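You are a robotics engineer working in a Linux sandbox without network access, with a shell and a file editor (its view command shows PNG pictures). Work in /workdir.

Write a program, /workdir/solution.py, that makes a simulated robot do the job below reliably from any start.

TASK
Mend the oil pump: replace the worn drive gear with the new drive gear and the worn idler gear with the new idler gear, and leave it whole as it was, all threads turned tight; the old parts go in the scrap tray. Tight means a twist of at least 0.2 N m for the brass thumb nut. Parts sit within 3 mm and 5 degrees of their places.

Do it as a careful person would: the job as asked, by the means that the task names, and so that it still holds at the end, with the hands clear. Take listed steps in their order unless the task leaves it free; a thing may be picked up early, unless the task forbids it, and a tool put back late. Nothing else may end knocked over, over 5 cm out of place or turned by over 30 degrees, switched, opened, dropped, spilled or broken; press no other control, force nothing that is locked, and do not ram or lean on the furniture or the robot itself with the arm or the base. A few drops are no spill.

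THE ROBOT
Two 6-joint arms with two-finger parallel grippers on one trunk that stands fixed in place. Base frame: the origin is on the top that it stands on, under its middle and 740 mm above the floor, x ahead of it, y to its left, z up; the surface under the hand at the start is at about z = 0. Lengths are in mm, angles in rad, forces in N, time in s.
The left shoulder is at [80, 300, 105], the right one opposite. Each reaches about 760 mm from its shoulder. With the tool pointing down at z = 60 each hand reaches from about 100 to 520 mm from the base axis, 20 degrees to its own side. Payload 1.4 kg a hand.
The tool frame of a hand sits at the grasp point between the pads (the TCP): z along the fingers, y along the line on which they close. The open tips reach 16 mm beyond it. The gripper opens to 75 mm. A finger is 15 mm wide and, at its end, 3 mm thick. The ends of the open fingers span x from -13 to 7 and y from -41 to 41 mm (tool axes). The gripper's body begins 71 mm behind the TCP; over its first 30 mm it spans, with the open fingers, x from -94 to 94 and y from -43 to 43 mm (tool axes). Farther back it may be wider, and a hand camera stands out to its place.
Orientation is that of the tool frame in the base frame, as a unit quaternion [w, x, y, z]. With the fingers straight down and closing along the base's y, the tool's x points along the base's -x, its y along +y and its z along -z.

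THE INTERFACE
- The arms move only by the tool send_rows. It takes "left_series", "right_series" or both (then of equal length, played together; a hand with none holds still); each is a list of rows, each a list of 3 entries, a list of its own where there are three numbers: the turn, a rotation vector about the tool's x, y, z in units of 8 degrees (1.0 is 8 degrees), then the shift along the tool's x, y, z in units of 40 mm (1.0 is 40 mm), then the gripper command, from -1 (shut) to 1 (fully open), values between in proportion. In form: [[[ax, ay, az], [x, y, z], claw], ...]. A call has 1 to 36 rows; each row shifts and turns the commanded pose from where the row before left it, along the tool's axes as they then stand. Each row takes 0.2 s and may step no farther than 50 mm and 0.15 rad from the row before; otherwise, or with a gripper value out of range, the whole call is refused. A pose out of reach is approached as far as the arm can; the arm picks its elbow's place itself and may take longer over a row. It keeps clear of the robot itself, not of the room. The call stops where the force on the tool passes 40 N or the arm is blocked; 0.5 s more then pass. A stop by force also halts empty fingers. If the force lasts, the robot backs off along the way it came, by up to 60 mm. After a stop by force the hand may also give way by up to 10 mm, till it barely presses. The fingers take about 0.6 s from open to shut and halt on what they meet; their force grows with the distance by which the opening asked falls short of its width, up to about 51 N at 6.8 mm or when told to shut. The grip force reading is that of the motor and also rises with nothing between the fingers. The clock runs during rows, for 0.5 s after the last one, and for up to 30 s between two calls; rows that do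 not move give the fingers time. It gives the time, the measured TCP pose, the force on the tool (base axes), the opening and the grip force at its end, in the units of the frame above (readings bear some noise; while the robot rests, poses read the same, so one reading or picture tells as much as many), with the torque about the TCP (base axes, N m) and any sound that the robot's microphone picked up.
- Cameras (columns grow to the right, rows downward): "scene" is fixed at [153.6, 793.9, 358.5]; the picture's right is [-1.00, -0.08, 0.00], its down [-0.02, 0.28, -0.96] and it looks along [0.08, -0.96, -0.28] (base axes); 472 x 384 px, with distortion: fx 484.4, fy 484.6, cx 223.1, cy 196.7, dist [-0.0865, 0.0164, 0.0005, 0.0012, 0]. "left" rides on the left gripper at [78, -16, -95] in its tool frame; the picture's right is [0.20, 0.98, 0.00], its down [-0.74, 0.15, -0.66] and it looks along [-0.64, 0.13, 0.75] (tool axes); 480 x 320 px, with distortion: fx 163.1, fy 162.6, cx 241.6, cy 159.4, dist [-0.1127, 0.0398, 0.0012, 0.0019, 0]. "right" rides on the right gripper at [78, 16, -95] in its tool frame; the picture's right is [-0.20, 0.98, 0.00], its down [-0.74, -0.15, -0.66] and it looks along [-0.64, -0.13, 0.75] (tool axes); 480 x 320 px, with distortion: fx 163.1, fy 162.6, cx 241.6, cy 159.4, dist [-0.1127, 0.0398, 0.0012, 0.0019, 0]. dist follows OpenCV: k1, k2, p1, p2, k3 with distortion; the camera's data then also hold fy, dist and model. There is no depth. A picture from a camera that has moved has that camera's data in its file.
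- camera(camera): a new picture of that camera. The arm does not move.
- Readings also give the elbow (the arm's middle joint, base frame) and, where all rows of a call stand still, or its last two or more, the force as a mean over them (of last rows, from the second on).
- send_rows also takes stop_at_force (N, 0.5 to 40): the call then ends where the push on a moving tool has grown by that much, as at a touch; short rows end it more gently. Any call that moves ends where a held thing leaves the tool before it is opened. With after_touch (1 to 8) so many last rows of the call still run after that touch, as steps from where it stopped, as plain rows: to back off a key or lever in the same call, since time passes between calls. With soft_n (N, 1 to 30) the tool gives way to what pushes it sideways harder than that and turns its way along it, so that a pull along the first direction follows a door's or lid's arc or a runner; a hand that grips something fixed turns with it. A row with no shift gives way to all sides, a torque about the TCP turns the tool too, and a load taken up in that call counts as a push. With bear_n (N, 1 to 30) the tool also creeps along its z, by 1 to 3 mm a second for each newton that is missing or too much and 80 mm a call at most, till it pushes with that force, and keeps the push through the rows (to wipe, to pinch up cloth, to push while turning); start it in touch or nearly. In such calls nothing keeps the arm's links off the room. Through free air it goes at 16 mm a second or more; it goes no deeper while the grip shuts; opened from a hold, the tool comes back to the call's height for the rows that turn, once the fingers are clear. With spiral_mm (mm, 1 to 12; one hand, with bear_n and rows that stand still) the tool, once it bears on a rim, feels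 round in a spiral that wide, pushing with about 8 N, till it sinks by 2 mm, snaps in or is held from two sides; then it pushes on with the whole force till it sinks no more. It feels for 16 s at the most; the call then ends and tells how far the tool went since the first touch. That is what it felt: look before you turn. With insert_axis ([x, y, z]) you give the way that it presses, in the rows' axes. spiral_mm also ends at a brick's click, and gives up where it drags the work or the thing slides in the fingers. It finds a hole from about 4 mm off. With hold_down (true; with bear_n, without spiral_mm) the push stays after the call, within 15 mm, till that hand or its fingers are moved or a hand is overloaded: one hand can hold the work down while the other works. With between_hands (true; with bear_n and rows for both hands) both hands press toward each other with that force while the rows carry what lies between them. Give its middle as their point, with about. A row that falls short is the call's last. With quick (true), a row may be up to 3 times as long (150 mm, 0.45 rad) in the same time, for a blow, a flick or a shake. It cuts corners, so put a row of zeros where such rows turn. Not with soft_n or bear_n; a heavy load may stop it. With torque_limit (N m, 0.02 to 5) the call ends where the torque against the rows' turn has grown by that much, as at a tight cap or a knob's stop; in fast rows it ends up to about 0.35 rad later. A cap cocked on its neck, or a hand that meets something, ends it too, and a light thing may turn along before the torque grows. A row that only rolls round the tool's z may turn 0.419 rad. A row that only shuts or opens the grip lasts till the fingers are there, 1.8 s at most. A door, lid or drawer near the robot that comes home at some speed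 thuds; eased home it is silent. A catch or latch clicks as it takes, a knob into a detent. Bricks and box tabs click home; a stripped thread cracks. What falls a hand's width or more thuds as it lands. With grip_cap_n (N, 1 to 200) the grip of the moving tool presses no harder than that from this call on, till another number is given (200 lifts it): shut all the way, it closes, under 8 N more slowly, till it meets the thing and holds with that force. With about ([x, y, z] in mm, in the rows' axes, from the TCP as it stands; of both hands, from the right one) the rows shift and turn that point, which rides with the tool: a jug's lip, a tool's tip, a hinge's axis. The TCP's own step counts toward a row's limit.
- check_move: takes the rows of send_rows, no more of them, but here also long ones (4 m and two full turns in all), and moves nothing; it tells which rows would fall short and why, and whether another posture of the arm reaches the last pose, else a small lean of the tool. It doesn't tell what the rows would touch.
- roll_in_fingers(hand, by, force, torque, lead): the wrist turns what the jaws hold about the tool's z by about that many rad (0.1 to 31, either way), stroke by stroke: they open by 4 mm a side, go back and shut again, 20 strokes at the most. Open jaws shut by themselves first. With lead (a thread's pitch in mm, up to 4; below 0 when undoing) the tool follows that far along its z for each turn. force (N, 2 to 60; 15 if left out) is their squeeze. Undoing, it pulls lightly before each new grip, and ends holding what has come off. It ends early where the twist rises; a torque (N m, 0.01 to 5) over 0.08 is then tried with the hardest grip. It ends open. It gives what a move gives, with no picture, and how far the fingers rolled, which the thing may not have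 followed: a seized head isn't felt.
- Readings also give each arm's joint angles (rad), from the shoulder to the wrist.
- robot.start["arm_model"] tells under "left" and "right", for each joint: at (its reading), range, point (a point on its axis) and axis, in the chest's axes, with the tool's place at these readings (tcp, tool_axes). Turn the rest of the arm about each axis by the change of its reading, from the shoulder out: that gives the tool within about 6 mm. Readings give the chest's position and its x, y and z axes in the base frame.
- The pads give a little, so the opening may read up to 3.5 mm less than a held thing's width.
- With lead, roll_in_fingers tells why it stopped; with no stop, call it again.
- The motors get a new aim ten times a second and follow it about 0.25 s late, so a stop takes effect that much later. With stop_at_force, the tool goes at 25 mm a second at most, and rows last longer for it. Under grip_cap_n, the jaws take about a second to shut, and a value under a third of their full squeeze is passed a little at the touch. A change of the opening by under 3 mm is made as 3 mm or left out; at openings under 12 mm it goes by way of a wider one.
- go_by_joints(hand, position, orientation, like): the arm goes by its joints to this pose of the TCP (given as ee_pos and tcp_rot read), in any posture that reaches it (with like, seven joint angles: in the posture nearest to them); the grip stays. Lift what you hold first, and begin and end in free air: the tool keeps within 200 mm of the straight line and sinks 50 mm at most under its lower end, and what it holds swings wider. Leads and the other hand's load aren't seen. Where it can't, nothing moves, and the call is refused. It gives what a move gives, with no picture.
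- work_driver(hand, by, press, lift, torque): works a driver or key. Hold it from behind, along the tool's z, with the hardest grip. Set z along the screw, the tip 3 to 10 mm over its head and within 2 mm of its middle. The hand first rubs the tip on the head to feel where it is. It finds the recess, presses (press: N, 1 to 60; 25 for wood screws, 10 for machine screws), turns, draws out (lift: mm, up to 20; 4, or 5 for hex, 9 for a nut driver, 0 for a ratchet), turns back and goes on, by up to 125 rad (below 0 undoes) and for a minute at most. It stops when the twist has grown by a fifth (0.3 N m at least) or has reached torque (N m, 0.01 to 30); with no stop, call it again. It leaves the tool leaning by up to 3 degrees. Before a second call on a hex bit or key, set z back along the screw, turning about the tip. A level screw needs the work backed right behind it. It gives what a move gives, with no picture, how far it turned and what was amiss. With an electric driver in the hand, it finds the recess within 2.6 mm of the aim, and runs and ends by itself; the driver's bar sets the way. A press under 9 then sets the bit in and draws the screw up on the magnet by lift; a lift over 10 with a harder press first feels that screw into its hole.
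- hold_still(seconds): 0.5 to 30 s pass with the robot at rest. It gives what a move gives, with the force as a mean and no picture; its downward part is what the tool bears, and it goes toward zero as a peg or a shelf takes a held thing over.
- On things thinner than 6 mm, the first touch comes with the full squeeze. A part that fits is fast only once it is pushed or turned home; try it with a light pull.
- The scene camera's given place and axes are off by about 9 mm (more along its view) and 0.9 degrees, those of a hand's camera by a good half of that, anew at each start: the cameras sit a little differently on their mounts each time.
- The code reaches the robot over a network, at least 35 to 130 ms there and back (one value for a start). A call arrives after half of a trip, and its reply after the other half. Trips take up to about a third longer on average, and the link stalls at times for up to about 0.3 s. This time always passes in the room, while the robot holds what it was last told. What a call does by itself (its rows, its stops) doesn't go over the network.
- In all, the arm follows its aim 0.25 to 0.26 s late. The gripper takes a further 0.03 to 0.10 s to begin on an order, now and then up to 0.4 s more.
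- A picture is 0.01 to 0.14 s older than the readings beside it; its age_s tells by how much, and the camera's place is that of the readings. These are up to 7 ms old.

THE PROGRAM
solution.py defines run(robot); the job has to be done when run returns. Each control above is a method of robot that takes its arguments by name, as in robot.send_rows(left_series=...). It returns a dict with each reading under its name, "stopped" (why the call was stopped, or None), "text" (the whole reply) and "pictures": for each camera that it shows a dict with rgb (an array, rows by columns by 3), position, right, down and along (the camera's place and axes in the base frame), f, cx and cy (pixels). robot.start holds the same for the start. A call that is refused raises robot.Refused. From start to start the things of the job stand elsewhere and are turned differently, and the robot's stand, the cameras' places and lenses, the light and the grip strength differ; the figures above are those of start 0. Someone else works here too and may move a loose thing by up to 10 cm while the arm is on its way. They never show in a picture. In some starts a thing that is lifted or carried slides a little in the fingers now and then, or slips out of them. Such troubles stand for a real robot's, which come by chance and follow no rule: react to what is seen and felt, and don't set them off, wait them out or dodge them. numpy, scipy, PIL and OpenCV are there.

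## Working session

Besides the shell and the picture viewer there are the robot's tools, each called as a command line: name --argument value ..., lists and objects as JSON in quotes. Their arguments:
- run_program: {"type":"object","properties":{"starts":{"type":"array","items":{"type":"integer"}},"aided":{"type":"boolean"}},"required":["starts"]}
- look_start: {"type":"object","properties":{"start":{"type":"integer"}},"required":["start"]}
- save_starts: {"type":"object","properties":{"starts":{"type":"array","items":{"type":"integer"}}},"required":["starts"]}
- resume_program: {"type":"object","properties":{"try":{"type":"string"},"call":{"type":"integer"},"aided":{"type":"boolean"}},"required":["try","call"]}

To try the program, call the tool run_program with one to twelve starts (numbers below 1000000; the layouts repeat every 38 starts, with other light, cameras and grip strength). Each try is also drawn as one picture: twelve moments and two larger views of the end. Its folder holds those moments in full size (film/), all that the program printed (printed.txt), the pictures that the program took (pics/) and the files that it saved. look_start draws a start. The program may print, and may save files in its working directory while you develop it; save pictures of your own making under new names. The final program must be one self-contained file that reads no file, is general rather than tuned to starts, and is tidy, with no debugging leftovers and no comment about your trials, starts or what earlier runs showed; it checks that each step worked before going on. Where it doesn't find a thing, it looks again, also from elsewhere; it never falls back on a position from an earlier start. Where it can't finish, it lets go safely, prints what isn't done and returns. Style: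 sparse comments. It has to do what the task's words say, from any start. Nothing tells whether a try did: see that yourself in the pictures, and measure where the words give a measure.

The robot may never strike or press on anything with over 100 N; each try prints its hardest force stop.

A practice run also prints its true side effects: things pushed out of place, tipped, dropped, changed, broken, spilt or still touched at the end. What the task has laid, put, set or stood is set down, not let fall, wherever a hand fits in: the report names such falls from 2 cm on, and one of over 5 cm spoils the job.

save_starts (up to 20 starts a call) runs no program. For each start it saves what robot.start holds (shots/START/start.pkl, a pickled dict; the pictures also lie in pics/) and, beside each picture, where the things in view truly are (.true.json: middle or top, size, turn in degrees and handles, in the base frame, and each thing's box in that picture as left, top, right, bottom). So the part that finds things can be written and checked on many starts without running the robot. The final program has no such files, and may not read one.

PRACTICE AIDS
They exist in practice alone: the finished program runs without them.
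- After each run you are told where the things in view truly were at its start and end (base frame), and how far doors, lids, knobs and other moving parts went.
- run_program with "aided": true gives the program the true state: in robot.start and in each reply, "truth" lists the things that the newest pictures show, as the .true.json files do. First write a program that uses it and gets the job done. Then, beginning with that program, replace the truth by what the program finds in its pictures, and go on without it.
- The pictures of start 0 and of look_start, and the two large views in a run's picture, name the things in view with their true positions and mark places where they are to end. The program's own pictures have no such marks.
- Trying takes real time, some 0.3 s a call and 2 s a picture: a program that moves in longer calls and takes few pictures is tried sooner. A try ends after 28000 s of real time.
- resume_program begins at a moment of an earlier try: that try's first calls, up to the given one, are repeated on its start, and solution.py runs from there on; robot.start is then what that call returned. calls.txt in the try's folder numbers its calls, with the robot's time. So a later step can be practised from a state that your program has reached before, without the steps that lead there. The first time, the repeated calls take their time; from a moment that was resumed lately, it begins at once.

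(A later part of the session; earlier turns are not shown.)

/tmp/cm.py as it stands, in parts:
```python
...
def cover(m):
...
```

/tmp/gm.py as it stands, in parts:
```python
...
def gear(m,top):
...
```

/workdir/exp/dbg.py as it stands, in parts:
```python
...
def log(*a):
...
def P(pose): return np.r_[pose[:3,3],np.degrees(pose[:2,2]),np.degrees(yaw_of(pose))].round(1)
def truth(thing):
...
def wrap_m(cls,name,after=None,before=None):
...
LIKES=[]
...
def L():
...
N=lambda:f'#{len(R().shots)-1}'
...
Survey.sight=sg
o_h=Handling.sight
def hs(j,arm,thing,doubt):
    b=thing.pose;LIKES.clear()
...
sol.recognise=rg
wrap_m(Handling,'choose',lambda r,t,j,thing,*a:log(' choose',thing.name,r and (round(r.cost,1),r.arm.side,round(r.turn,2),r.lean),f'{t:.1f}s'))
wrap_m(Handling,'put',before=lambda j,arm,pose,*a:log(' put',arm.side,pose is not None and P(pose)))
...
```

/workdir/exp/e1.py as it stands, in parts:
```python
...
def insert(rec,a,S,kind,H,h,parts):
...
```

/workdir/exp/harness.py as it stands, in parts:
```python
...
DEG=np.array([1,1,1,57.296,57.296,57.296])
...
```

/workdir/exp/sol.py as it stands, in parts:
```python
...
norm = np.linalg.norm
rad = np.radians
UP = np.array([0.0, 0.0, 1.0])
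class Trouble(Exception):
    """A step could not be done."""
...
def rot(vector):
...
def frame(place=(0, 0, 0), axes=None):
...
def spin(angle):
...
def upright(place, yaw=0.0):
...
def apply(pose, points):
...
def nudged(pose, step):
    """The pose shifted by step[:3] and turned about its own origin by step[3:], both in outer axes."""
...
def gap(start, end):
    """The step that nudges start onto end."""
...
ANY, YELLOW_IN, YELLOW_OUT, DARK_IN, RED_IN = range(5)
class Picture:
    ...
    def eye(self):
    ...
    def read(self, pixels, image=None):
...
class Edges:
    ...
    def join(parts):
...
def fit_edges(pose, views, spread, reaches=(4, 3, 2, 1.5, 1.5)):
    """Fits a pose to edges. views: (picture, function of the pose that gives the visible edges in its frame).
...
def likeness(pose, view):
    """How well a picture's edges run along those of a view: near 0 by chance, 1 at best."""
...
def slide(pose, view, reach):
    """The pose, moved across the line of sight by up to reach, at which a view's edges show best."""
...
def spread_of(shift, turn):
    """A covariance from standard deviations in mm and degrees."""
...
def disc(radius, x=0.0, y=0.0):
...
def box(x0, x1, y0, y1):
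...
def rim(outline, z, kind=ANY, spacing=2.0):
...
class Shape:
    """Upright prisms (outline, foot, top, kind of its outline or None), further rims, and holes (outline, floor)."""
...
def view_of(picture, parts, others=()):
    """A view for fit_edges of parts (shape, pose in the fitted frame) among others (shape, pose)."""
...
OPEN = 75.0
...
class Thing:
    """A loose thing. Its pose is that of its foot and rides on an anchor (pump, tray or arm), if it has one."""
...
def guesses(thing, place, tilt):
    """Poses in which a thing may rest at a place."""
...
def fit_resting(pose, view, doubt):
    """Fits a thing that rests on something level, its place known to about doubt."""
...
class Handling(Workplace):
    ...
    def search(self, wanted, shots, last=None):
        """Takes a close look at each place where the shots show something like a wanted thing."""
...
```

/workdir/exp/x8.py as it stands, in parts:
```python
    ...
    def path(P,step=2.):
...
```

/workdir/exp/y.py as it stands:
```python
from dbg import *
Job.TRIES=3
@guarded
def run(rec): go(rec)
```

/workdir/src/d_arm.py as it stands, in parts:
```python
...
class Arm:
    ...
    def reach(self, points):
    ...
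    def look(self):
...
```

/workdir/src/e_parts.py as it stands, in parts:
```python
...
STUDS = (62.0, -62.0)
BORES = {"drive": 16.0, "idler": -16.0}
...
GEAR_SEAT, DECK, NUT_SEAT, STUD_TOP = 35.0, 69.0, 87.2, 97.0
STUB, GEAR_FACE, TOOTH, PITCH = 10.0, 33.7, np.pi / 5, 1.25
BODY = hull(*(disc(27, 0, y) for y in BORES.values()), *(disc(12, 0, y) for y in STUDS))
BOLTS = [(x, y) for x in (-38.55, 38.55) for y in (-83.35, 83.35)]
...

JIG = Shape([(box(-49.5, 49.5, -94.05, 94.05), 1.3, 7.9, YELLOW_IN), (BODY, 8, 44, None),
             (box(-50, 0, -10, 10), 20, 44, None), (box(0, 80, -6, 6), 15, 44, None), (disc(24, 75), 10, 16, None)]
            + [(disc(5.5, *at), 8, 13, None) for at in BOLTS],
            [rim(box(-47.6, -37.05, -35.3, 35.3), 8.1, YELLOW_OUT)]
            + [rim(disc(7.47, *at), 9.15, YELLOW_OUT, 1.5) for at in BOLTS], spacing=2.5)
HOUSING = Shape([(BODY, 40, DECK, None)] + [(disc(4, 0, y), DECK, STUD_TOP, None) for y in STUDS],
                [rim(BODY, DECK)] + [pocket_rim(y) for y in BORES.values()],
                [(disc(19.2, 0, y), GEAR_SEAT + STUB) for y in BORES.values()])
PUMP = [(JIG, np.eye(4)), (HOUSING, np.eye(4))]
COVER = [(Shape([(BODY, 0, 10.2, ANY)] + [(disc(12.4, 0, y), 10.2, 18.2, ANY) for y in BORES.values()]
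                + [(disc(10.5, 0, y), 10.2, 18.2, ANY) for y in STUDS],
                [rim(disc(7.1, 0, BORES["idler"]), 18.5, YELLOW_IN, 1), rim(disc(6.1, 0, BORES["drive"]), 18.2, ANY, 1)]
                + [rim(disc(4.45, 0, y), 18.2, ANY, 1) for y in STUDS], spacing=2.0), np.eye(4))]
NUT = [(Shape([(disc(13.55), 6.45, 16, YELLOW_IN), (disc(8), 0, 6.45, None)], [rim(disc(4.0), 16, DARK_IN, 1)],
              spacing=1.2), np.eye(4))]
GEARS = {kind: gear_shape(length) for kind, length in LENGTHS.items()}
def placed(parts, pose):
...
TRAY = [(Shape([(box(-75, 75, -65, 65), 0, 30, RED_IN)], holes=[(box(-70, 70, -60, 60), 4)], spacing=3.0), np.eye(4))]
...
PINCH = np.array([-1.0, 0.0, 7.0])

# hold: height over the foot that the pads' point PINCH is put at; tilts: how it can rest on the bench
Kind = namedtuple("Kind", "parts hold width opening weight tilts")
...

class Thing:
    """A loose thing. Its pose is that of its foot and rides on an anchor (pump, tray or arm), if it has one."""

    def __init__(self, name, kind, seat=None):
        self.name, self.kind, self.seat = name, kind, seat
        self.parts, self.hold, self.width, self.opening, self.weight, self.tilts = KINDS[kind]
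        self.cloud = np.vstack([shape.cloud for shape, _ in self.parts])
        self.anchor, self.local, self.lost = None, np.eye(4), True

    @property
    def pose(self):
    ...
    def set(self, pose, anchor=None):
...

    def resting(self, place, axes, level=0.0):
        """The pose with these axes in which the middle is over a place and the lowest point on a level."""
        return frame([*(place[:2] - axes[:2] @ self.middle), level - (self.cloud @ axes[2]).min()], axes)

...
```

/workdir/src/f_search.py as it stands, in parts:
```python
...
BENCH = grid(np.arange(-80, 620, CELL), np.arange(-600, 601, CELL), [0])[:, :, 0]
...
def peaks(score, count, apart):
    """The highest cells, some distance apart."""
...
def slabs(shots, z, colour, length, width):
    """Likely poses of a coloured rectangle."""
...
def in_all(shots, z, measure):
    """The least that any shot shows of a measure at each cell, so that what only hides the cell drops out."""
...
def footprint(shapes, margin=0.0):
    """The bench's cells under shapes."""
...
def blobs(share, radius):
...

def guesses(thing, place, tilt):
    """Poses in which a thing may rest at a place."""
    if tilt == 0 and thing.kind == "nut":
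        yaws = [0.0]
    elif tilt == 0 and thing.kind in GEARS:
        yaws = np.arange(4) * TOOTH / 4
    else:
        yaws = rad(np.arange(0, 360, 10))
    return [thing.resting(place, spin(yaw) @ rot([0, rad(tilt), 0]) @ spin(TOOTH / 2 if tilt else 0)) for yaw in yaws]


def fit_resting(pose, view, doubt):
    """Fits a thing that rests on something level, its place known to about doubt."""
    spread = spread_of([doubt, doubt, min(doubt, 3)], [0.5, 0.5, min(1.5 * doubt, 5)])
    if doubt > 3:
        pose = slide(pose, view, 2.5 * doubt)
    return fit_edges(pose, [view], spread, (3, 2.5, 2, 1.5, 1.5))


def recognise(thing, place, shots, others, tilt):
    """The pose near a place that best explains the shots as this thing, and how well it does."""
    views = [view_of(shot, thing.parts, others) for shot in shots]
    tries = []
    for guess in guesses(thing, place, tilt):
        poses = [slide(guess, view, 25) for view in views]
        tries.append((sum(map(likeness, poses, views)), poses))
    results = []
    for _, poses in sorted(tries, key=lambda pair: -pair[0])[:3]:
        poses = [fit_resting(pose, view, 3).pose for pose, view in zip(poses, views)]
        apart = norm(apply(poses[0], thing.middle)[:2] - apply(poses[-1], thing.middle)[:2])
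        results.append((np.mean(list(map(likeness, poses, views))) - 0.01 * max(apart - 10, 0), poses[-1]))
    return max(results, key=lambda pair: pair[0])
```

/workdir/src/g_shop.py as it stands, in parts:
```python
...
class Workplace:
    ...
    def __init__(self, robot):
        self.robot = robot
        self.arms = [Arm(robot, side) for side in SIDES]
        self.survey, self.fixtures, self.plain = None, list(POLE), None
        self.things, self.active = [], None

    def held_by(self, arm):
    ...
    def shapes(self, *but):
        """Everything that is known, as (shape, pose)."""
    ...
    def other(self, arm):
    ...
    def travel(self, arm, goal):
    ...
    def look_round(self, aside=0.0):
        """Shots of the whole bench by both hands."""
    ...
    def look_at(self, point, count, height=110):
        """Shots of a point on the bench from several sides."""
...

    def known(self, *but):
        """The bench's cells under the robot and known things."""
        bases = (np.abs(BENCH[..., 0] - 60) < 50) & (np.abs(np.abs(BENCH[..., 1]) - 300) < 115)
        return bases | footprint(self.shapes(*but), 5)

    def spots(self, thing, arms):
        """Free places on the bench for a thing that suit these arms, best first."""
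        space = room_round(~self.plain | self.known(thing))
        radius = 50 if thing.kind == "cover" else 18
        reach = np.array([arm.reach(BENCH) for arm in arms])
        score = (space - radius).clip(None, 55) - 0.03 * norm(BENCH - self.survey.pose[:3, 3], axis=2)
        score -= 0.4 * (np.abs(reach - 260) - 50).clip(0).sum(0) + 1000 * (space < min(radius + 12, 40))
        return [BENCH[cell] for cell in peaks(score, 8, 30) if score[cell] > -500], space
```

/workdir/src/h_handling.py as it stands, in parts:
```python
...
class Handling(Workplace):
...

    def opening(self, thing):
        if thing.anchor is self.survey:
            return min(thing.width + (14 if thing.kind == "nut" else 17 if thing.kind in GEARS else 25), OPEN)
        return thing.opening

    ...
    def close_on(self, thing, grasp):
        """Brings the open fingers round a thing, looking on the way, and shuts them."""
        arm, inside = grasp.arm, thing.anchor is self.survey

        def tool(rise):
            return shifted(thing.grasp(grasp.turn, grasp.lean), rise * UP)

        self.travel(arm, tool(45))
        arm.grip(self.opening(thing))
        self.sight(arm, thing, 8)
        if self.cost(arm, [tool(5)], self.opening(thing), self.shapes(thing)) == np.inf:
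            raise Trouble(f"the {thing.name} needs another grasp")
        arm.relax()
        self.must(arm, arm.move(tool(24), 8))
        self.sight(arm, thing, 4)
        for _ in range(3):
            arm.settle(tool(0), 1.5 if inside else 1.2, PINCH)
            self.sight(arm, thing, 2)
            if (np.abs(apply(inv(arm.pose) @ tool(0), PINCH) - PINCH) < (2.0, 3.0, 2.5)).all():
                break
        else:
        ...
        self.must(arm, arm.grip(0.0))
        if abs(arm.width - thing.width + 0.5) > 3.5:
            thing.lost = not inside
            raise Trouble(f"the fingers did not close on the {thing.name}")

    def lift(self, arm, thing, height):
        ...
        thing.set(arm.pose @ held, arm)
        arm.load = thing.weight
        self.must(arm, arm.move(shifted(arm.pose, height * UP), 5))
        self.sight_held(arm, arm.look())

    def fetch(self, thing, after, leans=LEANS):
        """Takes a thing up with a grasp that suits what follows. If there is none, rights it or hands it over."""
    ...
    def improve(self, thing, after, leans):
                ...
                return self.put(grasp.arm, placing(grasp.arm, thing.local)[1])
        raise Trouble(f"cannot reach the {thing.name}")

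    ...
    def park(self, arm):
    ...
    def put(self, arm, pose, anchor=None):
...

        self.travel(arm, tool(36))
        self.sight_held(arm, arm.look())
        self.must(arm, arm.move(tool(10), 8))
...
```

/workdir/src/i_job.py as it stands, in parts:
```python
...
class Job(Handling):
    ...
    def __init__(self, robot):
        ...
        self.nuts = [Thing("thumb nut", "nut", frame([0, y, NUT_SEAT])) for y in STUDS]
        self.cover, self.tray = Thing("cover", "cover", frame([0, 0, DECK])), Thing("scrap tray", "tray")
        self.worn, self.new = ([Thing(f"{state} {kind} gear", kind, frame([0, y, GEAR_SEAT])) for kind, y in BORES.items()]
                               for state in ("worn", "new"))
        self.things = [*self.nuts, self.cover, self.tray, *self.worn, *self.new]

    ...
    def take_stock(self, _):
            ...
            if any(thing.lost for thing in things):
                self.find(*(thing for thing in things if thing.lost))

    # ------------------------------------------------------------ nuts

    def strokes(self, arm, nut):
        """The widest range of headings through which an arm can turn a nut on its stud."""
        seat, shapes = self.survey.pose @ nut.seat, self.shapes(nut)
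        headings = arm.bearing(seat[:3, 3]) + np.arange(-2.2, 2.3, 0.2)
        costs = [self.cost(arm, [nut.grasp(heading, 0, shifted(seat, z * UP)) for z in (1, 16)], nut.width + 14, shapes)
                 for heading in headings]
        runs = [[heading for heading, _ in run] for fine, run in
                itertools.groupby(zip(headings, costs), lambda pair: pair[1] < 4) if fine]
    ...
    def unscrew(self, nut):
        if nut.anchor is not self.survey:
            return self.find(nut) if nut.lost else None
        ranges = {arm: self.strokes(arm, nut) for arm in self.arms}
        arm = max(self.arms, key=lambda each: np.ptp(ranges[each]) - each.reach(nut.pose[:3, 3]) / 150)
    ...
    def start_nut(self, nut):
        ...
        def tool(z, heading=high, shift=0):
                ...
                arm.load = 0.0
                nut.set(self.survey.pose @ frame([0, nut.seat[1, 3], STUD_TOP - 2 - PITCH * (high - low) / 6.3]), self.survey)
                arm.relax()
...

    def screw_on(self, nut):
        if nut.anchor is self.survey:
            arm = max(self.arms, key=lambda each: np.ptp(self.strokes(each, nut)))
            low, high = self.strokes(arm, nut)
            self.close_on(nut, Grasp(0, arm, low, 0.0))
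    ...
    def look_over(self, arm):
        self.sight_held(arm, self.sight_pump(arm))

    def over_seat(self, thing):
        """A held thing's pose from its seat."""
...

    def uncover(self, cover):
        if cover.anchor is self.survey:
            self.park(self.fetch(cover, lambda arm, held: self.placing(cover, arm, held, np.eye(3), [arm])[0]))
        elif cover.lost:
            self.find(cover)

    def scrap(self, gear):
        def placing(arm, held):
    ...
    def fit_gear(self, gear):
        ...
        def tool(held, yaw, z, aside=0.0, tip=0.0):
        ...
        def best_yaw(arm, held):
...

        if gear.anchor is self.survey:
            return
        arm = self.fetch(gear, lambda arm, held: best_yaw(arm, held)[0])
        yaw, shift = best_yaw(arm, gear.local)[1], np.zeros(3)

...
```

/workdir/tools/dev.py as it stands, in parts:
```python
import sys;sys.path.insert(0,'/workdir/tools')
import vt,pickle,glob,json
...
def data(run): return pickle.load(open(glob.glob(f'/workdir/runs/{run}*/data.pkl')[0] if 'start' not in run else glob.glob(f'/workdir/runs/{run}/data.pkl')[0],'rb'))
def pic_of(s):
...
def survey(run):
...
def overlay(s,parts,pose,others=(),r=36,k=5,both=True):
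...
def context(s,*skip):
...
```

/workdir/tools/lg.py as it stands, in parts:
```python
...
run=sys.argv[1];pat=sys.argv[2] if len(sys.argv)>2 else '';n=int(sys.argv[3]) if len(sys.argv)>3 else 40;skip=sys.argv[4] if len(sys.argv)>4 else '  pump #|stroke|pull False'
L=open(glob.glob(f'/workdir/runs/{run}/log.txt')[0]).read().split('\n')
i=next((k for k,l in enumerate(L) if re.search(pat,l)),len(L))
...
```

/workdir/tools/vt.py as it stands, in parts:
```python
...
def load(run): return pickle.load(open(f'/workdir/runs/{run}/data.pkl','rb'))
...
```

```bash
cd /workdir && cat > /tmp/mk.py <<'E'
import sys,re,os;sys.path.insert(0,'/workdir/tools')
from dev import *
out=pickle.load(open('/tmp/rec.pkl','rb')) if os.path.exists('/tmp/rec.pkl') else []
done={r['run'] for r in out}
for run in sorted(p.split('/')[-2] for p in glob.glob('runs/03[1-9]*/log.txt')):
    if run in done: continue
    d=data(run);S=d['shots'];seen=set()
    tr={}
    for e in d['log']:
        for t in e[3].get('truth') or []:
            if 'gear' in t['name'] and 'centre' in t: tr[t['name']]=t
        for i,s in enumerate(S):
            if s['n']==e[0]: s['tr']=dict(tr)
    for l in open(f'runs/{run}/log.txt'):
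        m=re.search(r'recognise #(\d+) (\w+) (\w+) gear (\d+) \[ *([-\d.]+) +([-\d.]+)\] ([-\d.]+)',l)
        if not m or float(m[7])<0.15: continue
        i=int(m[1]);tilt=int(m[4]);place=np.array([float(m[5]),float(m[6]),0]);th=Thing('x',m[3])
        ps=[pic_of(S[k]) for k in (i-1,i)];o=context(S[i]);views=[view_of(p,th.parts,o) for p in ps]
        tries=[]
        for g in guesses(th,place,tilt):
            poses=[slide(g,v,25) for v in views];tries.append((sum(map(likeness,poses,views)),poses))
        res=[]
        for _,poses in sorted(tries,key=lambda p:-p[0])[:3]:
            poses=[fit_resting(p,v,3).pose for p,v in zip(poses,views)];res.append((np.mean(list(map(likeness,poses,views))),poses))
        sc,poses=max(res,key=lambda p:p[0]);mid=apply(poses[-1],th.middle)
        near=[(n,t['tilt']) for n,t in S[i].get('tr',{}).items() if norm(np.array(t['centre'][:2])-mid[:2])<32]
        lab='F' if not near else 'T' if abs(near[0][1]-tilt)<20 else 'W'
        out.append(dict(run=run,i=i,kind=m[3],tilt=tilt,poses=poses,lab=lab,near=near,sc=sc,shots=[S[i-1],S[i]]))
pickle.dump(out,open('/tmp/rec.pkl','wb'))
for lab in 'TWF': print(lab,sorted([(round(r['sc'],2),r['tilt']) for r in out if r['lab']==lab])[-30:].__repr__().replace('np.float64',''))
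E
time python3 /tmp/mk.py
```

```text
T [((0.23), 0), ((0.28), 0), ((0.28), 0), ((0.29), 0), ((0.3), 0), ((0.32), 0), ((0.32), 0), ((0.34), 0), ((0.35), 0), ((0.36), 0), ((0.36), 90), ((0.41), 0), ((0.42), 0), ((0.42), 0), ((0.43), 0), ((0.43), 90), ((0.47), 0), ((0.47), 0), ((0.47), 0), ((0.51), 0)]
W [((0.15), 90), ((0.17), 37), ((0.19), 90), ((0.2), 90), ((0.21), 37), ((0.21), 90), ((0.23), 37), ((0.23), 90), ((0.29), 37), ((0.34), 37)]
F [((0.15), 37), ((0.15), 90), ((0.15), 90), ((0.16), 90), ((0.17), 90), ((0.17), 90), ((0.17), 90), ((0.18), 90), ((0.2), 37), ((0.2), 90), ((0.21), 37), ((0.21), 90), ((0.21), 90), ((0.23), 90), ((0.26), 90), ((0.28), 90)]
real	1m6.994s
user	1m8.972s
sys	0m3.838s
```

```bash
cd /workdir && cat > /tmp/t.py <<'E'
import sys,re;sys.path.insert(0,'/workdir/tools')
from dev import *
ims=[]
for run in ('031_start0','031_start15','032_start8','032_start4'):
    d=data(run);S=d['shots']
    idx=[i for i,s in enumerate(S) if s['tag'].startswith('scrap the worn')]
    i0=idx[0];i1=[i for i in idx if 'idler' in S[i]['tag']][0]
    for i in (i0,i1)+((51,52,53) if run=='032_start4' else ()):
        s=S[i];p=pic_of(s);r=[]
        for k,y in BORES.items():
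            o=context(s,f'worn {k} gear');v=view_of(p,GEARS[k],o)
            f=[fit_edges(s['pump']@upright([0,y,GEAR_SEAT],a),[v],spread_of(0.7,[.3,.3,5]),(2,1.5,1.5)).pose for a in np.arange(4)*TOOTH/4]
            l=[likeness(x,v) for x in f];r.append(np.round(l,2))
            if k=='idler' or i==i0: best=f[np.argmax(l)];im=overlay(s,GEARS[k],best,o,r=40,k=3)
            if (k=='drive')==(i==i0): ims.append(im)
        print(run,i,*r)
cv2.imwrite('view/a.png',np.vstack([np.hstack(ims[i:i+3]) for i in range(0,len(ims)//3*3,3)])[...,::-1])
E
python3 /tmp/t.py
```

```text
031_start0 41 [0.18 0.15 0.5  0.26] [0.53 0.22 0.21 0.18]
031_start0 47 [0.06 0.14 0.13 0.13] [0.55 0.12 0.1  0.42]
031_start15 45 [0.24 0.17 0.45 0.18] [0.48 0.08 0.16 0.08]
031_start15 51 [-0.1  -0.08  0.05  0.03] [0.41 0.13 0.07 0.15]
032_start8 87 [0.2  0.18 0.53 0.45] [0.47 0.11 0.13 0.15]
032_start8 93 [-0.05 -0.    0.03  0.04] [0.53 0.18 0.1  0.21]
032_start4 43 [0.18 0.38 0.47 0.33] [0.5  0.21 0.13 0.19]
032_start4 49 [-0.04 -0.04  0.08 -0.01] [0.5  0.09 0.11 0.22]
032_start4 51 [-0.07 -0.02  0.04 -0.08] [0.48 0.24 0.14 0.31]
032_start4 52 [-0.07 -0.02  0.03  0.05] [0.45 0.07 0.03 0.43]
032_start4 53 [-0.17 -0.16 -0.14 -0.07] [0.17 0.17 0.18 0.34]
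```

View /workdir/view/a.png

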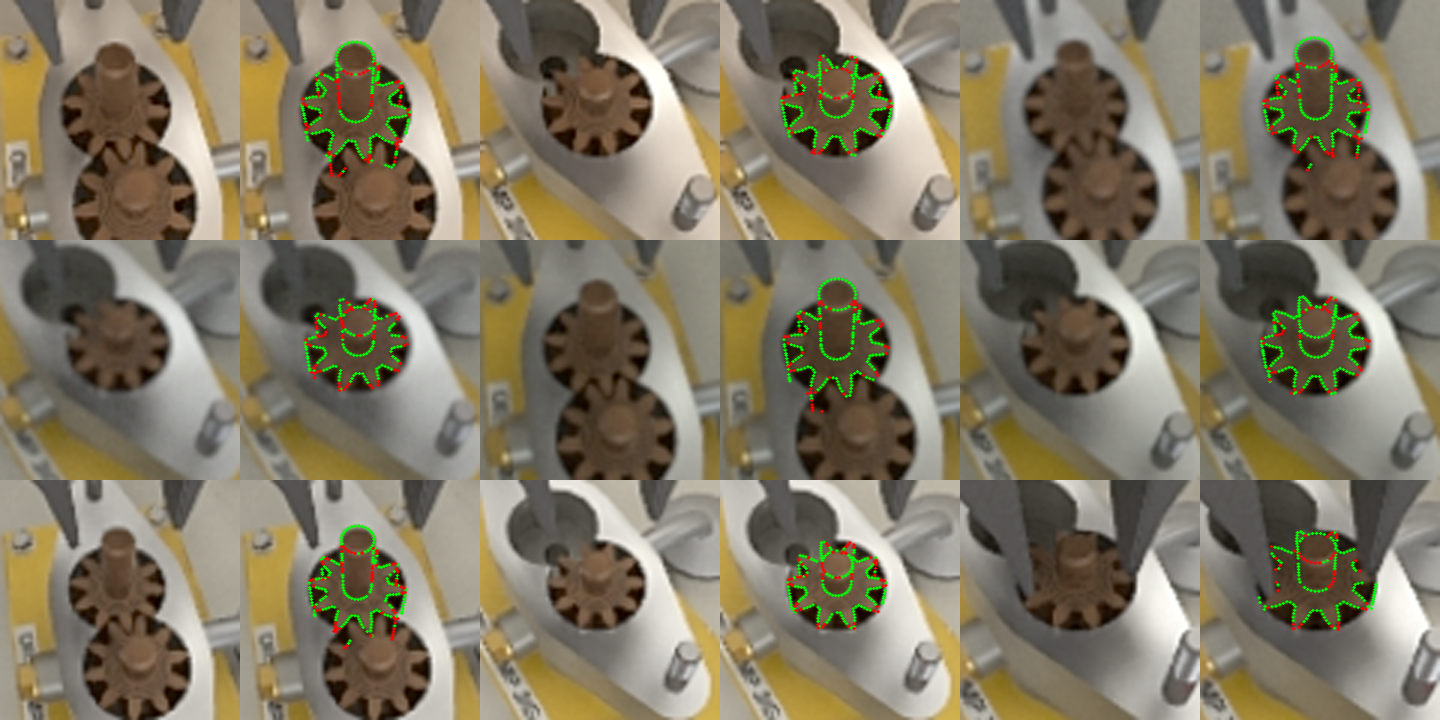

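```bash
cd /workdir && python3 - <<'E'
def sub(p,a,b,n=1):
    s=open(p).read();assert s.count(a)>=1,(p,a);open(p,'w').write(s.replace(a,b) if n==0 else s.replace(a,b,n))
def between(p,a,b,new):
    s=open(p).read();i=s.index(a);j=s.index(b,i);open(p,'w').write(s[:i]+new+s[j:])
open('tools/ed.py','w').write('''def sub(p,a,b,n=1):
    p='/workdir/'+p;s=open(p).read();assert s.count(a)>=1,(p,a);open(p,'w').write(s.replace(a,b) if n==0 else s.replace(a,b,n))
def between(p,a,b,new):
    p='/workdir/'+p;s=open(p).read();i=s.index(a);j=s.index(b,i) if b else len(s);open(p,'w').write(s[:i]+new+s[j:])
''')
p='src/e_parts.py'
between(p,'# hold: height','class Thing:','''# hold: height over the foot that the pads' point PINCH is put at; like: the least likeness at which it counts as seen;
# tilts: how it can rest on the bench; perches: where it can come to rest in the pump (y, z)
Kind = namedtuple("Kind", "parts hold width opening weight like tilts perches")
POCKETS = list(itertools.product(BORES.values(), (GEAR_SEAT, DECK - STUB)))
KINDS = {"nut": Kind(NUT, 13.0, 27.0, 52.0, 0.6, 0.45, (0,), list(itertools.product(STUDS, (NUT_SEAT, 92, STUD_TOP)))),
         "cover": Kind(COVER, 11.5, 54.0, OPEN, 2.0, 0.3, (0,), [(0, DECK), (0, 78), (0, 88), (0, STUD_TOP)]),
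         "drive": Kind(GEARS["drive"], 46.0, 11.0, 52.0, 1.7, 0.19, (0, 90, 37), POCKETS),
         "idler": Kind(GEARS["idler"], 45.5, 11.0, 52.0, 1.6, 0.19, (0, 90, 37), POCKETS),
         "tray": Kind(TRAY, None, None, None, None, 0.45, (0,), [])}


''')
sub(p,'''        self.parts, self.hold, self.width, self.opening, self.weight, self.tilts = KINDS[kind]
''','''        self.parts, self.hold, self.width, self.opening, self.weight, self.like, self.tilts, self.perches = KINDS[kind]
''')
sub(p,'''        self.anchor, self.local, self.lost = None, np.eye(4), True
''','''        self.anchor, self.local, self.lost = None, np.eye(4), True
        self.misses, self.long_shaft = [], 0.0
''')
sub(p,'''    def resting(self''','''    def lose(self):
        self.set(self.pose)
        self.lost = True

    def resting(self''')
p='src/f_search.py'
between(p,'def guesses(','def fit_resting','''def guesses(thing, place, tilt):
    """Poses in which a thing may rest at a place."""
    if tilt == 0 and thing.kind == "nut":
        yaws = [0.0]
    elif tilt == 0 and thing.kind in GEARS:
        yaws = np.arange(4) * TOOTH / 4
    else:
        yaws = rad(np.arange(0, 360, 10))
    axes = rot([0, rad(tilt), 0]) @ spin(TOOTH / 2 if tilt else 0)
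    return [thing.resting(place, spin(yaw) @ axes, place[2]) for yaw in yaws]


''')
sub(p,'''list(map(likeness, poses, views))) - 0.01 * max(apart - 10, 0), poses[-1]))''','''list(map(likeness, poses, views))) - 0.01 * max(apart - 10, 0), poses[-1]))''')
p='src/g_shop.py'
sub(p,'''        score -= 0.4 * (np.abs(reach - 260) - 50).clip(0).sum(0) + 1000 * (space < min(radius + 12, 40))
''','''        score -= 0.4 * (np.abs(reach - 260) - 50).clip(0).sum(0) + 0.6 * (130 - BENCH[..., 0]).clip(0)
        score -= 1000 * (space < min(radius + 12, 40))
''')
between(p,'    def known(','    def spots','''    def known(self, shapes):
        """The bench's cells under the robot and these shapes."""
        bases = (np.abs(BENCH[..., 0] - 60) < 50) & (np.abs(np.abs(BENCH[..., 1]) - 300) < 115)
        return bases | footprint(shapes, 5)

''')
sub(p,"self.known(thing))","self.known(self.shapes(thing)))")
sub(p,'''        self.things, self.active = [], None
''','''        self.tray = Thing("scrap tray", "tray")
        self.things, self.active = [self.tray], None
''')
p='src/h_handling.py'
s=open(p).read()
rest=s[s.index('    def opening(self, thing):'):]
open('src/h_finding.py','w').write('''

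# ---------------------------------------------------------------- keeping track of things

class Finding(Workplace):
    """Corrects what is known by looking, and searches for what is lost."""

    def sight_pump(self, shot, *but):
        """Corrects an arm's readings by a shot of the pump."""
        fitted = [thing for thing in self.things if thing.anchor is self.survey and thing.kind not in GEARS
                  and thing not in but]
        parts = PUMP + [shape for thing in fitted for shape in placed(thing.parts, thing.local)]
        self.survey.sight(shot, parts, self.shapes("pump", *fitted))
        return shot

    def sight(self, arm, thing, doubt):
        """Corrects a thing's pose by a look at it."""
        shot = arm.look()
        if thing.anchor is self.survey:
            return self.sight_pump(shot)
        view = view_of(shot, thing.parts, self.shapes(thing))
        pose = fit_resting(thing.pose, view, doubt).pose
        if likeness(pose, view) < thing.like:
            self.miss(thing, f"the {thing.name} is not where it was")
        thing.set(pose, thing.anchor)
        self.sight_shaft(thing, shot)

    def sight_shaft(self, gear, shot):
        """Adds up the signs that a gear has the drive gear's long shaft."""
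        if gear.kind in GEARS:
            others = self.shapes(gear) + gear.shapes[:1]
            long, short = (likeness(gear.pose, view_of(shot, parts[1:], others)) for parts in GEARS.values())
            gear.long_shaft += long - short - 0.05

    def sight_held(self, shot):
        """Corrects a held thing's pose in the fingers."""
        thing = self.held_by(shot.arm)
        self.must(shot.arm, True)
        view, axes = view_of(shot, thing.parts, self.shapes(thing)), np.kron(np.eye(2), shot.tool[:3, :3])
        fit = fit_edges(thing.pose, [view], axes @ spread_of([1.2, 0.5, 0.8], [0.5, 1.2, 1.5]) @ axes.T, (3, 2, 1.5, 1.5))
        best = likeness(fit.pose, view), fit.pose
        if best[0] < thing.like + 0.3:
            for tip in (0, -0.15, 0.15):
                guess = slide(nudged(thing.pose, axes @ [0, 0, 0, 0, tip, 0]), view, 8)
                pose = fit_edges(guess, [view], axes @ spread_of([2, 0.7, 3], [1, 5, 3]) @ axes.T).pose
                best = max(best, (likeness(pose, view) - 0.08, pose), key=lambda pair: pair[0])
        if best[0] > thing.like:
            thing.set(best[1], shot.arm)

    def must(self, arm, done):
        thing = self.held_by(arm)
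        if thing and arm.width < thing.width - 6:
            thing.lose()
            arm.load = 0.0
            raise Trouble(f"the {thing.name} slipped out")
        super().must(arm, done)

    def miss(self, thing, why):
        thing.lose()
        thing.misses.append(apply(thing.pose, thing.middle))
        raise Trouble(why)

    def find(self, *wanted):
        """Looks for lost things: round where the first was last seen, if anywhere, then all over the bench."""
        last = apply(wanted[0].pose, wanted[0].middle) if wanted[0].pose[:3, 3].any() else None
        for aside in (0.0, 0.4, -0.4):
            if last is not None and norm((last - self.survey.pose[:3, 3])[:2]) < 110:
                self.search_pump(wanted[0], last)
            if last is not None and wanted[0].lost:
                self.search(wanted, self.look_at(last, 3, 135), last)
            if any(thing.lost for thing in wanted):
                self.search(wanted, self.look_round(aside), last)
            if not any(thing.lost for thing in wanted):
                return
        raise Trouble("cannot find the " + " or the ".join(thing.name for thing in wanted if thing.lost))

    def search(self, wanted, shots, last=None):
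        """Takes a close look at each place where the shots show something like a wanted thing."""
        first = next(thing for thing in wanted if thing.lost)
        if first.kind == "tray":
            return self.search_tray(shots)
        if first.kind == "nut":
            share = in_all(shots, 12, yellow)
        elif first.name.startswith("worn"):
            share = in_all(shots, 20, texture) * in_all(shots, 20, colour) * (1 - in_all(shots, 20, yellow))
        else:
            share = in_all(shots, 20, texture) * (1 - in_all(shots, 20, colour))

        def taken():
            return self.known([shape for shape in self.shapes(self.tray) if shape[0] is not PLATE])

        radius, share = {"nut": 12, "cover": 40}.get(first.kind, 14), share * ~taken()
        score = (blobs(share, radius) - 0.7 * blobs(share, 2.8 * radius)) * (3 if first.kind == "cover" else 1)
        score *= (np.min([arm.reach(BENCH) for arm in self.arms], 0) < 540) & (BENCH[..., 0] > -45)
        rank = score.copy()
        if last is not None:
            rank /= 1 + (norm((BENCH - last)[..., :2], axis=2) / 150) ** 2
        for place in first.misses:
            rank *= np.where(norm((BENCH - place)[..., :2], axis=2) < 20, 0.4, 1)
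        for cell in peaks(rank, 6, 35):
            missing = [thing for thing in wanted if thing.lost]
            if missing and score[cell] > 0.12 and not taken()[cell]:
                self.identify(missing, BENCH[cell] + self.level(cell) * UP, self.look_at(BENCH[cell], 2))

    def level(self, cell):
        floors = [(8.0, placed(PUMP[:1], self.survey.pose)), (4.0, [] if self.tray.lost else self.tray.shapes)]
        return next((z for z, shapes in floors if footprint(shapes)[cell]), 0.0)

    def search_tray(self, shots):
        for pose in slabs(shots, 15, red, 150, 130)[:1]:
            self.tray.set(pose)
            for shot in self.look_at(pose[:3, 3], 1, 135):
                view = view_of(shot, TRAY, self.shapes(self.tray))
                fits = [fit_resting(pose @ upright([0, 0, 0], turn), view, 10) for turn in (0, np.pi / 2)]
                self.tray.set(max(fits, key=lambda fit: fit.support).pose)

    def search_pump(self, thing, near):
        """Looks whether a thing has come to rest in a pocket or on a stud."""
        middle = (near + self.survey.pose[:3, 3]) / 2
        views = [view_of(self.sight_pump(shot), thing.parts, self.shapes()) for shot in self.look_at(middle, 2, 150)]
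        best = thing.like + 0.1, None
        for (y, z), yaw in itertools.product(thing.perches, np.arange(4 if thing.kind in GEARS else 1) * TOOTH / 4):
            pose = fit_edges(self.survey.pose @ upright([0, y, z], yaw), views, spread_of([0.7, 0.7, 4], [2, 2, 5])).pose
            if views and not self.mistaken(thing, pose):
                best = max(best, (np.mean([likeness(pose, view) for view in views]), pose), key=lambda pair: pair[0])
        if best[1] is not None:
            thing.set(best[1], self.survey)

    def mistaken(self, thing, pose):
        """Whether a known thing that looks much the same is at that pose."""
        return any(norm(apply(other.pose, other.middle)[:2] - apply(pose, thing.middle)[:2]) < 27 for other in self.things
                   if not other.lost and (other.kind == thing.kind or {other.kind, thing.kind} == set(GEARS)))

    def identify(self, wanted, place, shots):
        best = 0.03, None, None
        for tilt in wanted[0].tilts if shots else ():
            for thing in wanted:
                score, pose = recognise(thing, place, shots, self.shapes(), tilt)
                if not self.mistaken(thing, pose):
                    best = max(best, (score - thing.like - 0.1 * (tilt > 0), pose, thing), key=lambda row: row[0])
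            if best[0] > 0.15:
                break
        _, pose, thing = best
        if thing:
            thing.set(pose)
            self.sight_shaft(thing, shots[-1])
        else:
            wanted[0].misses.append(place)
''')
open('src/i_handling.py','w').write('''

# ---------------------------------------------------------------- taking and putting

Grasp = namedtuple("Grasp", "cost arm turn lean")
LEANS = (0.0, 0.2, 0.4)
RIGHTING = (0.7, -0.7, 0.85, -0.85)


class Handling(Finding):
    """Takes loose things up and sets them down."""

'''+rest)
import os
os.remove(p);os.rename('src/i_job.py','src/j_job.py')
p='src/i_handling.py'
sub(p,'''            thing.lost = not inside
            raise Trouble(f"the fingers did not close on the {thing.name}")''','''            self.miss(thing, f"the fingers did not close on the {thing.name}")''')
sub(p,"self.sight_held(arm, arm.look())","self.sight_held(arm.look())",0)
sub(p,"        arm.load = thing.weight\n","        arm.load, thing.misses = thing.weight, []\n")
sub(p,'''        raise Trouble(f"cannot reach the {thing.name}")''','''        self.miss(thing, f"cannot reach the {thing.name}")''')
sub(p,'''        self.travel(arm, tool(36))
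''','''        self.plain &= norm((BENCH - pose[:3, 3])[..., :2], axis=2) > 6
        self.travel(arm, tool(36))
''')
p='src/e_parts.py'
between(p,'JIG = Shape(','HOUSING =','''PLATE = Shape([(box(-49.5, 49.5, -94.05, 94.05), 1.3, 7.9, YELLOW_IN)] + [(disc(5.5, *at), 8, 13, None) for at in BOLTS],
              [rim(box(-47.6, -37.05, -35.3, 35.3), 8.1, YELLOW_OUT)]
              + [rim(disc(7.47, *at), 9.15, YELLOW_OUT, 1.5) for at in BOLTS], spacing=2.5)
''')
sub(p,'''HOUSING = Shape([(BODY, 40, DECK, None)] + [(disc(4, 0, y), DECK, STUD_TOP, None) for y in STUDS],''','''HOUSING = Shape([(BODY, 8, DECK, None), (box(-50, 0, -10, 10), 20, 44, None), (box(0, 80, -6, 6), 15, 44, None),
                 (disc(24, 75), 10, 16, None)] + [(disc(4, 0, y), DECK, STUD_TOP, None) for y in STUDS],''')
sub(p,"PUMP = [(JIG,","PUMP = [(PLATE,")
p='src/j_job.py'
sub(p,'''        self.cover, self.tray = Thing("cover", "cover", frame([0, 0, DECK])), Thing("scrap tray", "tray")
''','''        self.cover = Thing("cover", "cover", frame([0, 0, DECK]))
''')
sub(p,"self.things = [*self.nuts, self.cover, self.tray, *self.worn, *self.new]","self.things += [*self.nuts, self.cover, *self.worn, *self.new]")
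sub(p,'''                self.find(*(thing for thing in things if thing.lost))
''','''                self.find(*(thing for thing in things if thing.lost))
        self.sort_gears()

    def sort_gears(self):
        """Swaps the new gears' names if their shafts show that they were mixed up."""
        drive, idler = self.new
        mixed = drive.long_shaft < idler.long_shaft and self.survey not in (drive.anchor, idler.anchor)
        for key in ("anchor", "local", "lost", "misses", "long_shaft") if mixed else ():
            vars(drive)[key], vars(idler)[key] = vars(idler)[key], vars(drive)[key]
        return mixed
''')
sub(p,'''        if nut.anchor is not self.survey:
            return self.find(nut) if nut.lost else None
''','''        if nut.lost:
            self.find(nut)
        if nut.anchor is not self.survey:
            return
''')
sub(p,"self.sight_held(arm, self.sight_pump(arm))","self.sight_held(self.sight_pump(arm.look()))")
between(p,'    def uncover(','    def scrap(','''    def seated(self, thing):
        """Whether a thing is in its place in the pump. Looks for it if it is lost."""
        if thing.lost:
            self.find(thing)
        return thing.anchor is self.survey and norm(self.over_seat(thing)[:3, 3]) < 2.5

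    def uncover(self, cover):
        if cover.lost:
            self.find(cover)
        if cover.anchor is self.survey:
            self.park(self.fetch(cover, lambda arm, held: self.placing(cover, arm, held, np.eye(3), [arm])[0]))

''')
sub(p,'''        if gear.anchor is self.survey:
            return
        arm = self.fetch(gear, lambda arm, held: best_yaw(arm, held)[0])
''','''        if self.seated(gear):
            return
        arm = self.fetch(gear, lambda arm, held: best_yaw(arm, held)[0])
        if self.sort_gears():
            raise Trouble("this is the other gear")
''')
sub(p,'''        if cover.anchor is self.survey:
            return
        arm = self.fetch(cover, after)''','''        if self.seated(cover):
            return
        arm = self.fetch(cover, after)''')
sub(p,'''    def screw_on(self, nut):
''','''    def screw_on(self, nut):
        if nut.lost:
            self.find(nut)
''')
sub(p,"nut.set(self.survey.pose @ frame([0, nut.seat[1, 3], STUD_TOP - 2","nut.set(self.survey.pose @ frame([0, nut.seat[1, 3], STUD_TOP - 2")
p='exp/dbg.py'
between(p,'o_h=Handling.sight\n','wrap_m(Handling,\'choose\'','''o_h=Finding.sight
def hs(j,arm,thing,doubt):
    b=thing.pose;LIKES.clear()
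    try: return o_h(j,arm,thing,doubt)
    finally:
        if thing.anchor is not j.survey: log('  sight',N(),thing.name,L(),P(thing.pose),'d',(thing.pose-b)[:3,3].round(1),truth(thing))
Finding.sight=hs
o_hh=Finding.sight_held
def hh(j,shot):
    arm=shot.arm;t=j.held_by(arm);b=t.local;LIKES.clear();o_hh(j,shot);log('  held',N(),L(),t.local[:3,3].round(1),'d',(gap(b,t.local)*DEG).round(1),'at',P(t.pose),'w',arm.width,truth(t))
Finding.sight_held=hh
o_r=sol.recognise
def rg(thing,place,shots,others,tilt):
    t=time.time();r=o_r(thing,place,shots,others,tilt)
    log('  recognise',N(),thing.name,tilt,place,f'{r[0]:.2f}',P(r[1]),f'{time.time()-t:.1f}s');return r
sol.recognise=rg
wrap_m(Finding,'search_pump',lambda r,t,j,thing,*a:log(' search_pump',N(),thing.name,'lost' if thing.lost else P(thing.local),f'{max(LIKES or [0]):.2f}',truth(thing)),lambda *a:LIKES.clear())
wrap_m(Job,'sort_gears',lambda r,t,j:log(' sort',r,[round(g.long_shaft,2) for g in j.new]))
''')
E
python3 tools/build.py y; cd exp && python3 -c "import dbg" && cd .. && sed -i 's/TRIES=3/TRIES=4/' exp/y.py && python3 tools/build.py y; grep -n "JIG" src/*.py
```

```text
(no output)
```

run_program --starts '[4,12,3,8,27,25]' --aided true

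```text
start 4: the program ran to its end; ended at 2591 s after 1159 calls; force stops 0; side effects: none; picture: runs/033_start4/film.png
truly, at the start (base frame, mm): new drive gear middle [445.0, -9.0, 34.0], turned -60.0 degrees; new idler gear middle [435.0, 191.0, 25.0], turned -113.0 degrees; pump cover middle [320.0, -150.0, 79.0], turned -90.0 degrees; brass thumb nut middle [320.0, -88.0, 95.0], turned -90.0 degrees; brass thumb nut middle [320.0, -212.0, 95.0], turned -90.0 degrees; worn drive gear middle [320.0, -134.0, 69.0], turned -90.0 degrees; scrap tray top [236.0, -354.0, 4.0], turned -88.0 degrees; scrap tray middle [236.0, -354.0, 15.0], turned -88.0 degrees; leaflet middle [616.0, -80.0, 133.0], turned -84.0 degrees; exhaust valve box middle [60.0, -550.0, 14.0], turned -96.0 degrees
truly, at the end (base frame, mm): pump cover middle [320.0, -150.0, 79.0], turned -90.0 degrees; brass thumb nut middle [282.0, -84.0, 16.0], turned 148.0 degrees; brass thumb nut middle [197.0, -53.0, 8.0], turned -89.0 degrees; worn drive gear middle [221.0, -331.0, 38.0], turned 128.0 degrees; worn idler gear middle [257.0, -386.0, 29.0], turned -161.0 degrees; scrap tray top [236.0, -354.0, 4.0], turned -88.0 degrees; scrap tray middle [236.0, -354.0, 15.0], turned -88.0 degrees; exhaust valve box middle [60.0, -550.0, 14.0], turned -96.0 degrees
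Trying to fit the new drive gear: the new drive gear slipped out
Trying to fit the new drive gear: cannot find the new drive gear
Trying to screw a thumb nut tight: the thumb nut slipped out
Trying to screw a thumb nut tight: the thumb nut is not where it was
Trying to screw a thumb nut tight: cannot find the thumb nut
Trying to screw a thumb nut tight: the thumb nut is not where it was
Not done: screw a thumb nut tight; screw a thumb nut tight
sim 2591.4 calls 1159 pics 366 cpu 427

start 12: the program ran to its end; ended at 612 s after 285 calls; force stops 0; side effects: none; picture: runs/033_start12/film.png
truly, at the start (base frame, mm): new drive gear middle [125.0, 30.0, 19.0], turned 7.0 degrees; new idler gear middle [112.0, -80.0, 25.0], turned -165.0 degrees; pump cover middle [170.0, -100.0, 79.0], turned -90.0 degrees; brass thumb nut middle [170.0, -38.0, 95.0], turned -90.0 degrees; brass thumb nut middle [170.0, -162.0, 95.0], turned -90.0 degrees; worn drive gear middle [170.0, -84.0, 69.0], turned -90.0 degrees; scrap tray top [228.0, -403.0, 4.0], turned -69.0 degrees; scrap tray middle [228.0, -403.0, 15.0], turned -69.0 degrees; leaflet middle [411.0, -69.0, 133.0], turned -87.0 degrees
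truly, at the end (base frame, mm): new drive gear middle [129.0, 31.0, 19.0], turned 7.0 degrees; new idler gear middle [112.0, -80.0, 25.0], turned -165.0 degrees; pump cover middle [429.0, -412.0, 9.0], turned 164.0 degrees; brass thumb nut middle [120.0, -510.0, 8.0], turned 149.0 degrees; brass thumb nut middle [178.0, -598.0, 8.0], turned -161.0 degrees; worn drive gear middle [203.0, -383.0, 38.0], turned -164.0 degrees; worn idler gear middle [257.0, -427.0, 29.0], turned -170.0 degrees; scrap tray top [228.0, -403.0, 4.0], turned -69.0 degrees; scrap tray middle [228.0, -403.0, 15.0], turned -69.0 degrees; exhaust valve box middle [-90.0, -500.0, 14.0], turned -96.0 degrees; leaflet middle [411.0, -69.0, 133.0], turned -87.0 degrees
Trying to fit the new drive gear: the fingers did not close on the new drive gear
Trying to fit the new drive gear: the new drive gear needs another grasp
Trying to fit the new drive gear: the new drive gear is not where it was
Trying to fit the new drive gear: the new drive gear needs another grasp
Not done: fit the new drive gear; fit the new idler gear; put the cover on; screw a thumb nut tight; screw a thumb nut tight
sim 611.7 calls 285 pics 73 cpu 65

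start 3: the program ran to its end; ended at 2228 s after 882 calls; force stops 0; side effects: none; picture: runs/033_start3/film.png
truly, at the start (base frame, mm): new drive gear middle [296.0, 327.0, 34.0], turned 125.0 degrees; new idler gear middle [44.0, 84.0, 25.0], turned 158.0 degrees; pump cover middle [220.0, -50.0, 79.0], turned -90.0 degrees; brass thumb nut middle [220.0, 12.0, 95.0], turned -90.0 degrees; brass thumb nut middle [220.0, -112.0, 95.0], turned -90.0 degrees; worn drive gear middle [220.0, -34.0, 69.0], turned -90.0 degrees; scrap tray top [356.0, -298.0, 4.0], turned -72.0 degrees; scrap tray middle [356.0, -298.0, 15.0], turned -72.0 degrees; leaflet middle [513.0, 37.0, 133.0], turned -90.0 degrees
truly, at the end (base frame, mm): new drive gear middle [315.0, 79.0, 17.0], turned -130.0 degrees; new idler gear middle [44.0, 84.0, 25.0], turned 158.0 degrees; pump cover middle [217.0, -533.0, 9.0], turned 148.0 degrees; brass thumb nut middle [152.0, 117.0, 8.0], turned -90.0 degrees; brass thumb nut middle [245.0, -410.0, 8.0], turned -152.0 degrees; worn drive gear middle [333.0, -275.0, 38.0], turned -177.0 degrees; worn idler gear middle [388.0, -323.0, 29.0], turned -147.0 degrees; scrap tray top [356.0, -298.0, 4.0], turned -72.0 degrees; scrap tray middle [356.0, -298.0, 15.0], turned -72.0 degrees; exhaust valve box middle [-40.0, -450.0, 14.0], turned -96.0 degrees
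Trying to fit the new drive gear: the new drive gear slipped out
Trying to fit the new drive gear: cannot find the new drive gear
Trying to fit the new drive gear: the right arm was stopped: out of reach
Trying to fit the new drive gear: the left arm was stopped: out of reach
Not done: fit the new drive gear; fit the new idler gear; put the cover on; screw a thumb nut tight; screw a thumb nut tight
sim 2227.9 calls 882 pics 278 cpu 516

start 8: the program ran to its end; ended at 844 s after 430 calls; force stops 0; side effects: none; picture: runs/033_start8/film.png
truly, at the start (base frame, mm): new drive gear middle [318.0, 149.0, 39.0], turned 36.0 degrees; new idler gear middle [305.0, -190.0, 33.0], turned -163.0 degrees; pump cover middle [270.0, -100.0, 79.0], turned -90.0 degrees; brass thumb nut middle [270.0, -38.0, 95.0], turned -90.0 degrees; brass thumb nut middle [270.0, -162.0, 95.0], turned -90.0 degrees; worn drive gear middle [270.0, -84.0, 69.0], turned -90.0 degrees; scrap tray top [227.0, -405.0, 4.0], turned -73.0 degrees; scrap tray middle [227.0, -405.0, 15.0], turned -73.0 degrees; leaflet middle [574.0, -116.0, 133.0], turned -78.0 degrees
truly, at the end (base frame, mm): new drive gear middle [270.0, -84.0, 69.0], turned -17.0 degrees; new idler gear middle [270.0, -116.0, 60.0], turned 143.0 degrees; pump cover middle [271.0, -100.0, 79.0], turned -90.0 degrees; brass thumb nut middle [270.0, -38.0, 95.0], turned -13.0 degrees; worn drive gear middle [206.0, -383.0, 38.0], turned -165.0 degrees; worn idler gear middle [253.0, -430.0, 29.0], turned -174.0 degrees; scrap tray top [227.0, -405.0, 4.0], turned -73.0 degrees; scrap tray middle [227.0, -405.0, 15.0], turned -73.0 degrees; exhaust valve box middle [10.0, -500.0, 14.0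], turned -96.0 degrees
The pump is mended.
sim 843.8 calls 430 pics 89 cpu 31

start 27: the program ran to its end; ended at 984 s after 484 calls; force stops 0; side effects: none; picture: runs/033_start27/film.png
truly, at the start (base frame, mm): new drive gear middle [296.0, -45.0, 18.0], turned 175.0 degrees; pump cover middle [220.0, 50.0, 79.0], turned -90.0 degrees; brass thumb nut middle [220.0, 112.0, 95.0], turned -90.0 degrees; brass thumb nut middle [220.0, -12.0, 95.0], turned -90.0 degrees; worn drive gear middle [220.0, 66.0, 69.0], turned -90.0 degrees; scrap tray top [357.0, -265.0, 4.0], turned -61.0 degrees; scrap tray middle [357.0, -265.0, 15.0], turned -61.0 degrees; leaflet middle [494.0, 146.0, 133.0], turned -83.0 degrees
truly, at the end (base frame, mm): new drive gear middle [220.0, 66.0, 69.0], turned -54.0 degrees; pump cover middle [220.0, 50.0, 79.0], turned -90.0 degrees; brass thumb nut middle [220.0, 112.0, 95.0], turned 8.0 degrees; brass thumb nut middle [220.0, -12.0, 95.0], turned -94.0 degrees; worn drive gear middle [327.0, -249.0, 38.0], turned -172.0 degrees; worn idler gear middle [387.0, -281.0, 29.0], turned 177.0 degrees; scrap tray top [357.0, -265.0, 4.0], turned -61.0 degrees; exhaust valve box middle [-40.0, -350.0, 14.0], turned -96.0 degrees; scrap tray middle [357.0, -265.0, 15.0], turned -61.0 degrees; leaflet middle [494.0, 146.0, 133.0], turned -83.0 degrees
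Trying to unscrew a thumb nut: the left arm was stopped: stopped in row 9 (left hand): the held thing left the tool; the commanded pose is now the measured one
The pump is mended.
sim 984.0 calls 484 pics 100 cpu 59

start 25: the program ran to its end; ended at 849 s after 414 calls; force stops 0; side effects: none; picture: runs/033_start25/film.png
truly, at the start (base frame, mm): new drive gear middle [492.0, 118.0, 34.0], turned -80.0 degrees; new idler gear middle [407.0, 197.0, 25.0], turned -127.0 degrees; pump cover middle [270.0, -100.0, 79.0], turned -90.0 degrees; brass thumb nut middle [270.0, -38.0, 95.0], turned -90.0 degrees; brass thumb nut middle [270.0, -162.0, 95.0], turned -90.0 degrees; worn drive gear middle [270.0, -84.0, 69.0], turned -90.0 degrees; scrap tray top [229.0, -412.0, 4.0], turned -121.0 degrees; leaflet middle [594.0, -200.0, 133.0], turned -87.0 degrees; scrap tray middle [229.0, -412.0, 15.0], turned -121.0 degrees
truly, at the end (base frame, mm): new drive gear middle [270.0, -84.0, 69.0], turned -162.0 degrees; new idler gear middle [270.0, -116.0, 60.0], turned -179.0 degrees; pump cover middle [270.0, -100.0, 79.0], turned -90.0 degrees; brass thumb nut middle [270.0, -38.0, 95.0], turned -65.0 degrees; brass thumb nut middle [270.0, -162.0, 95.0], turned -41.0 degrees; worn drive gear middle [235.0, -382.0, 38.0], turned 156.0 degrees; worn idler gear middle [229.0, -450.0, 29.0], turned -179.0 degrees; scrap tray top [229.0, -412.0, 4.0], turned -121.0 degrees; scrap tray middle [229.0, -412.0, 15.0], turned -121.0 degrees; exhaust valve box middle [10.0, -500.0, 14.0], turned -96.0 degrees
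The pump is mended.
sim 848.6 calls 414 pics 87 cpu 25
```

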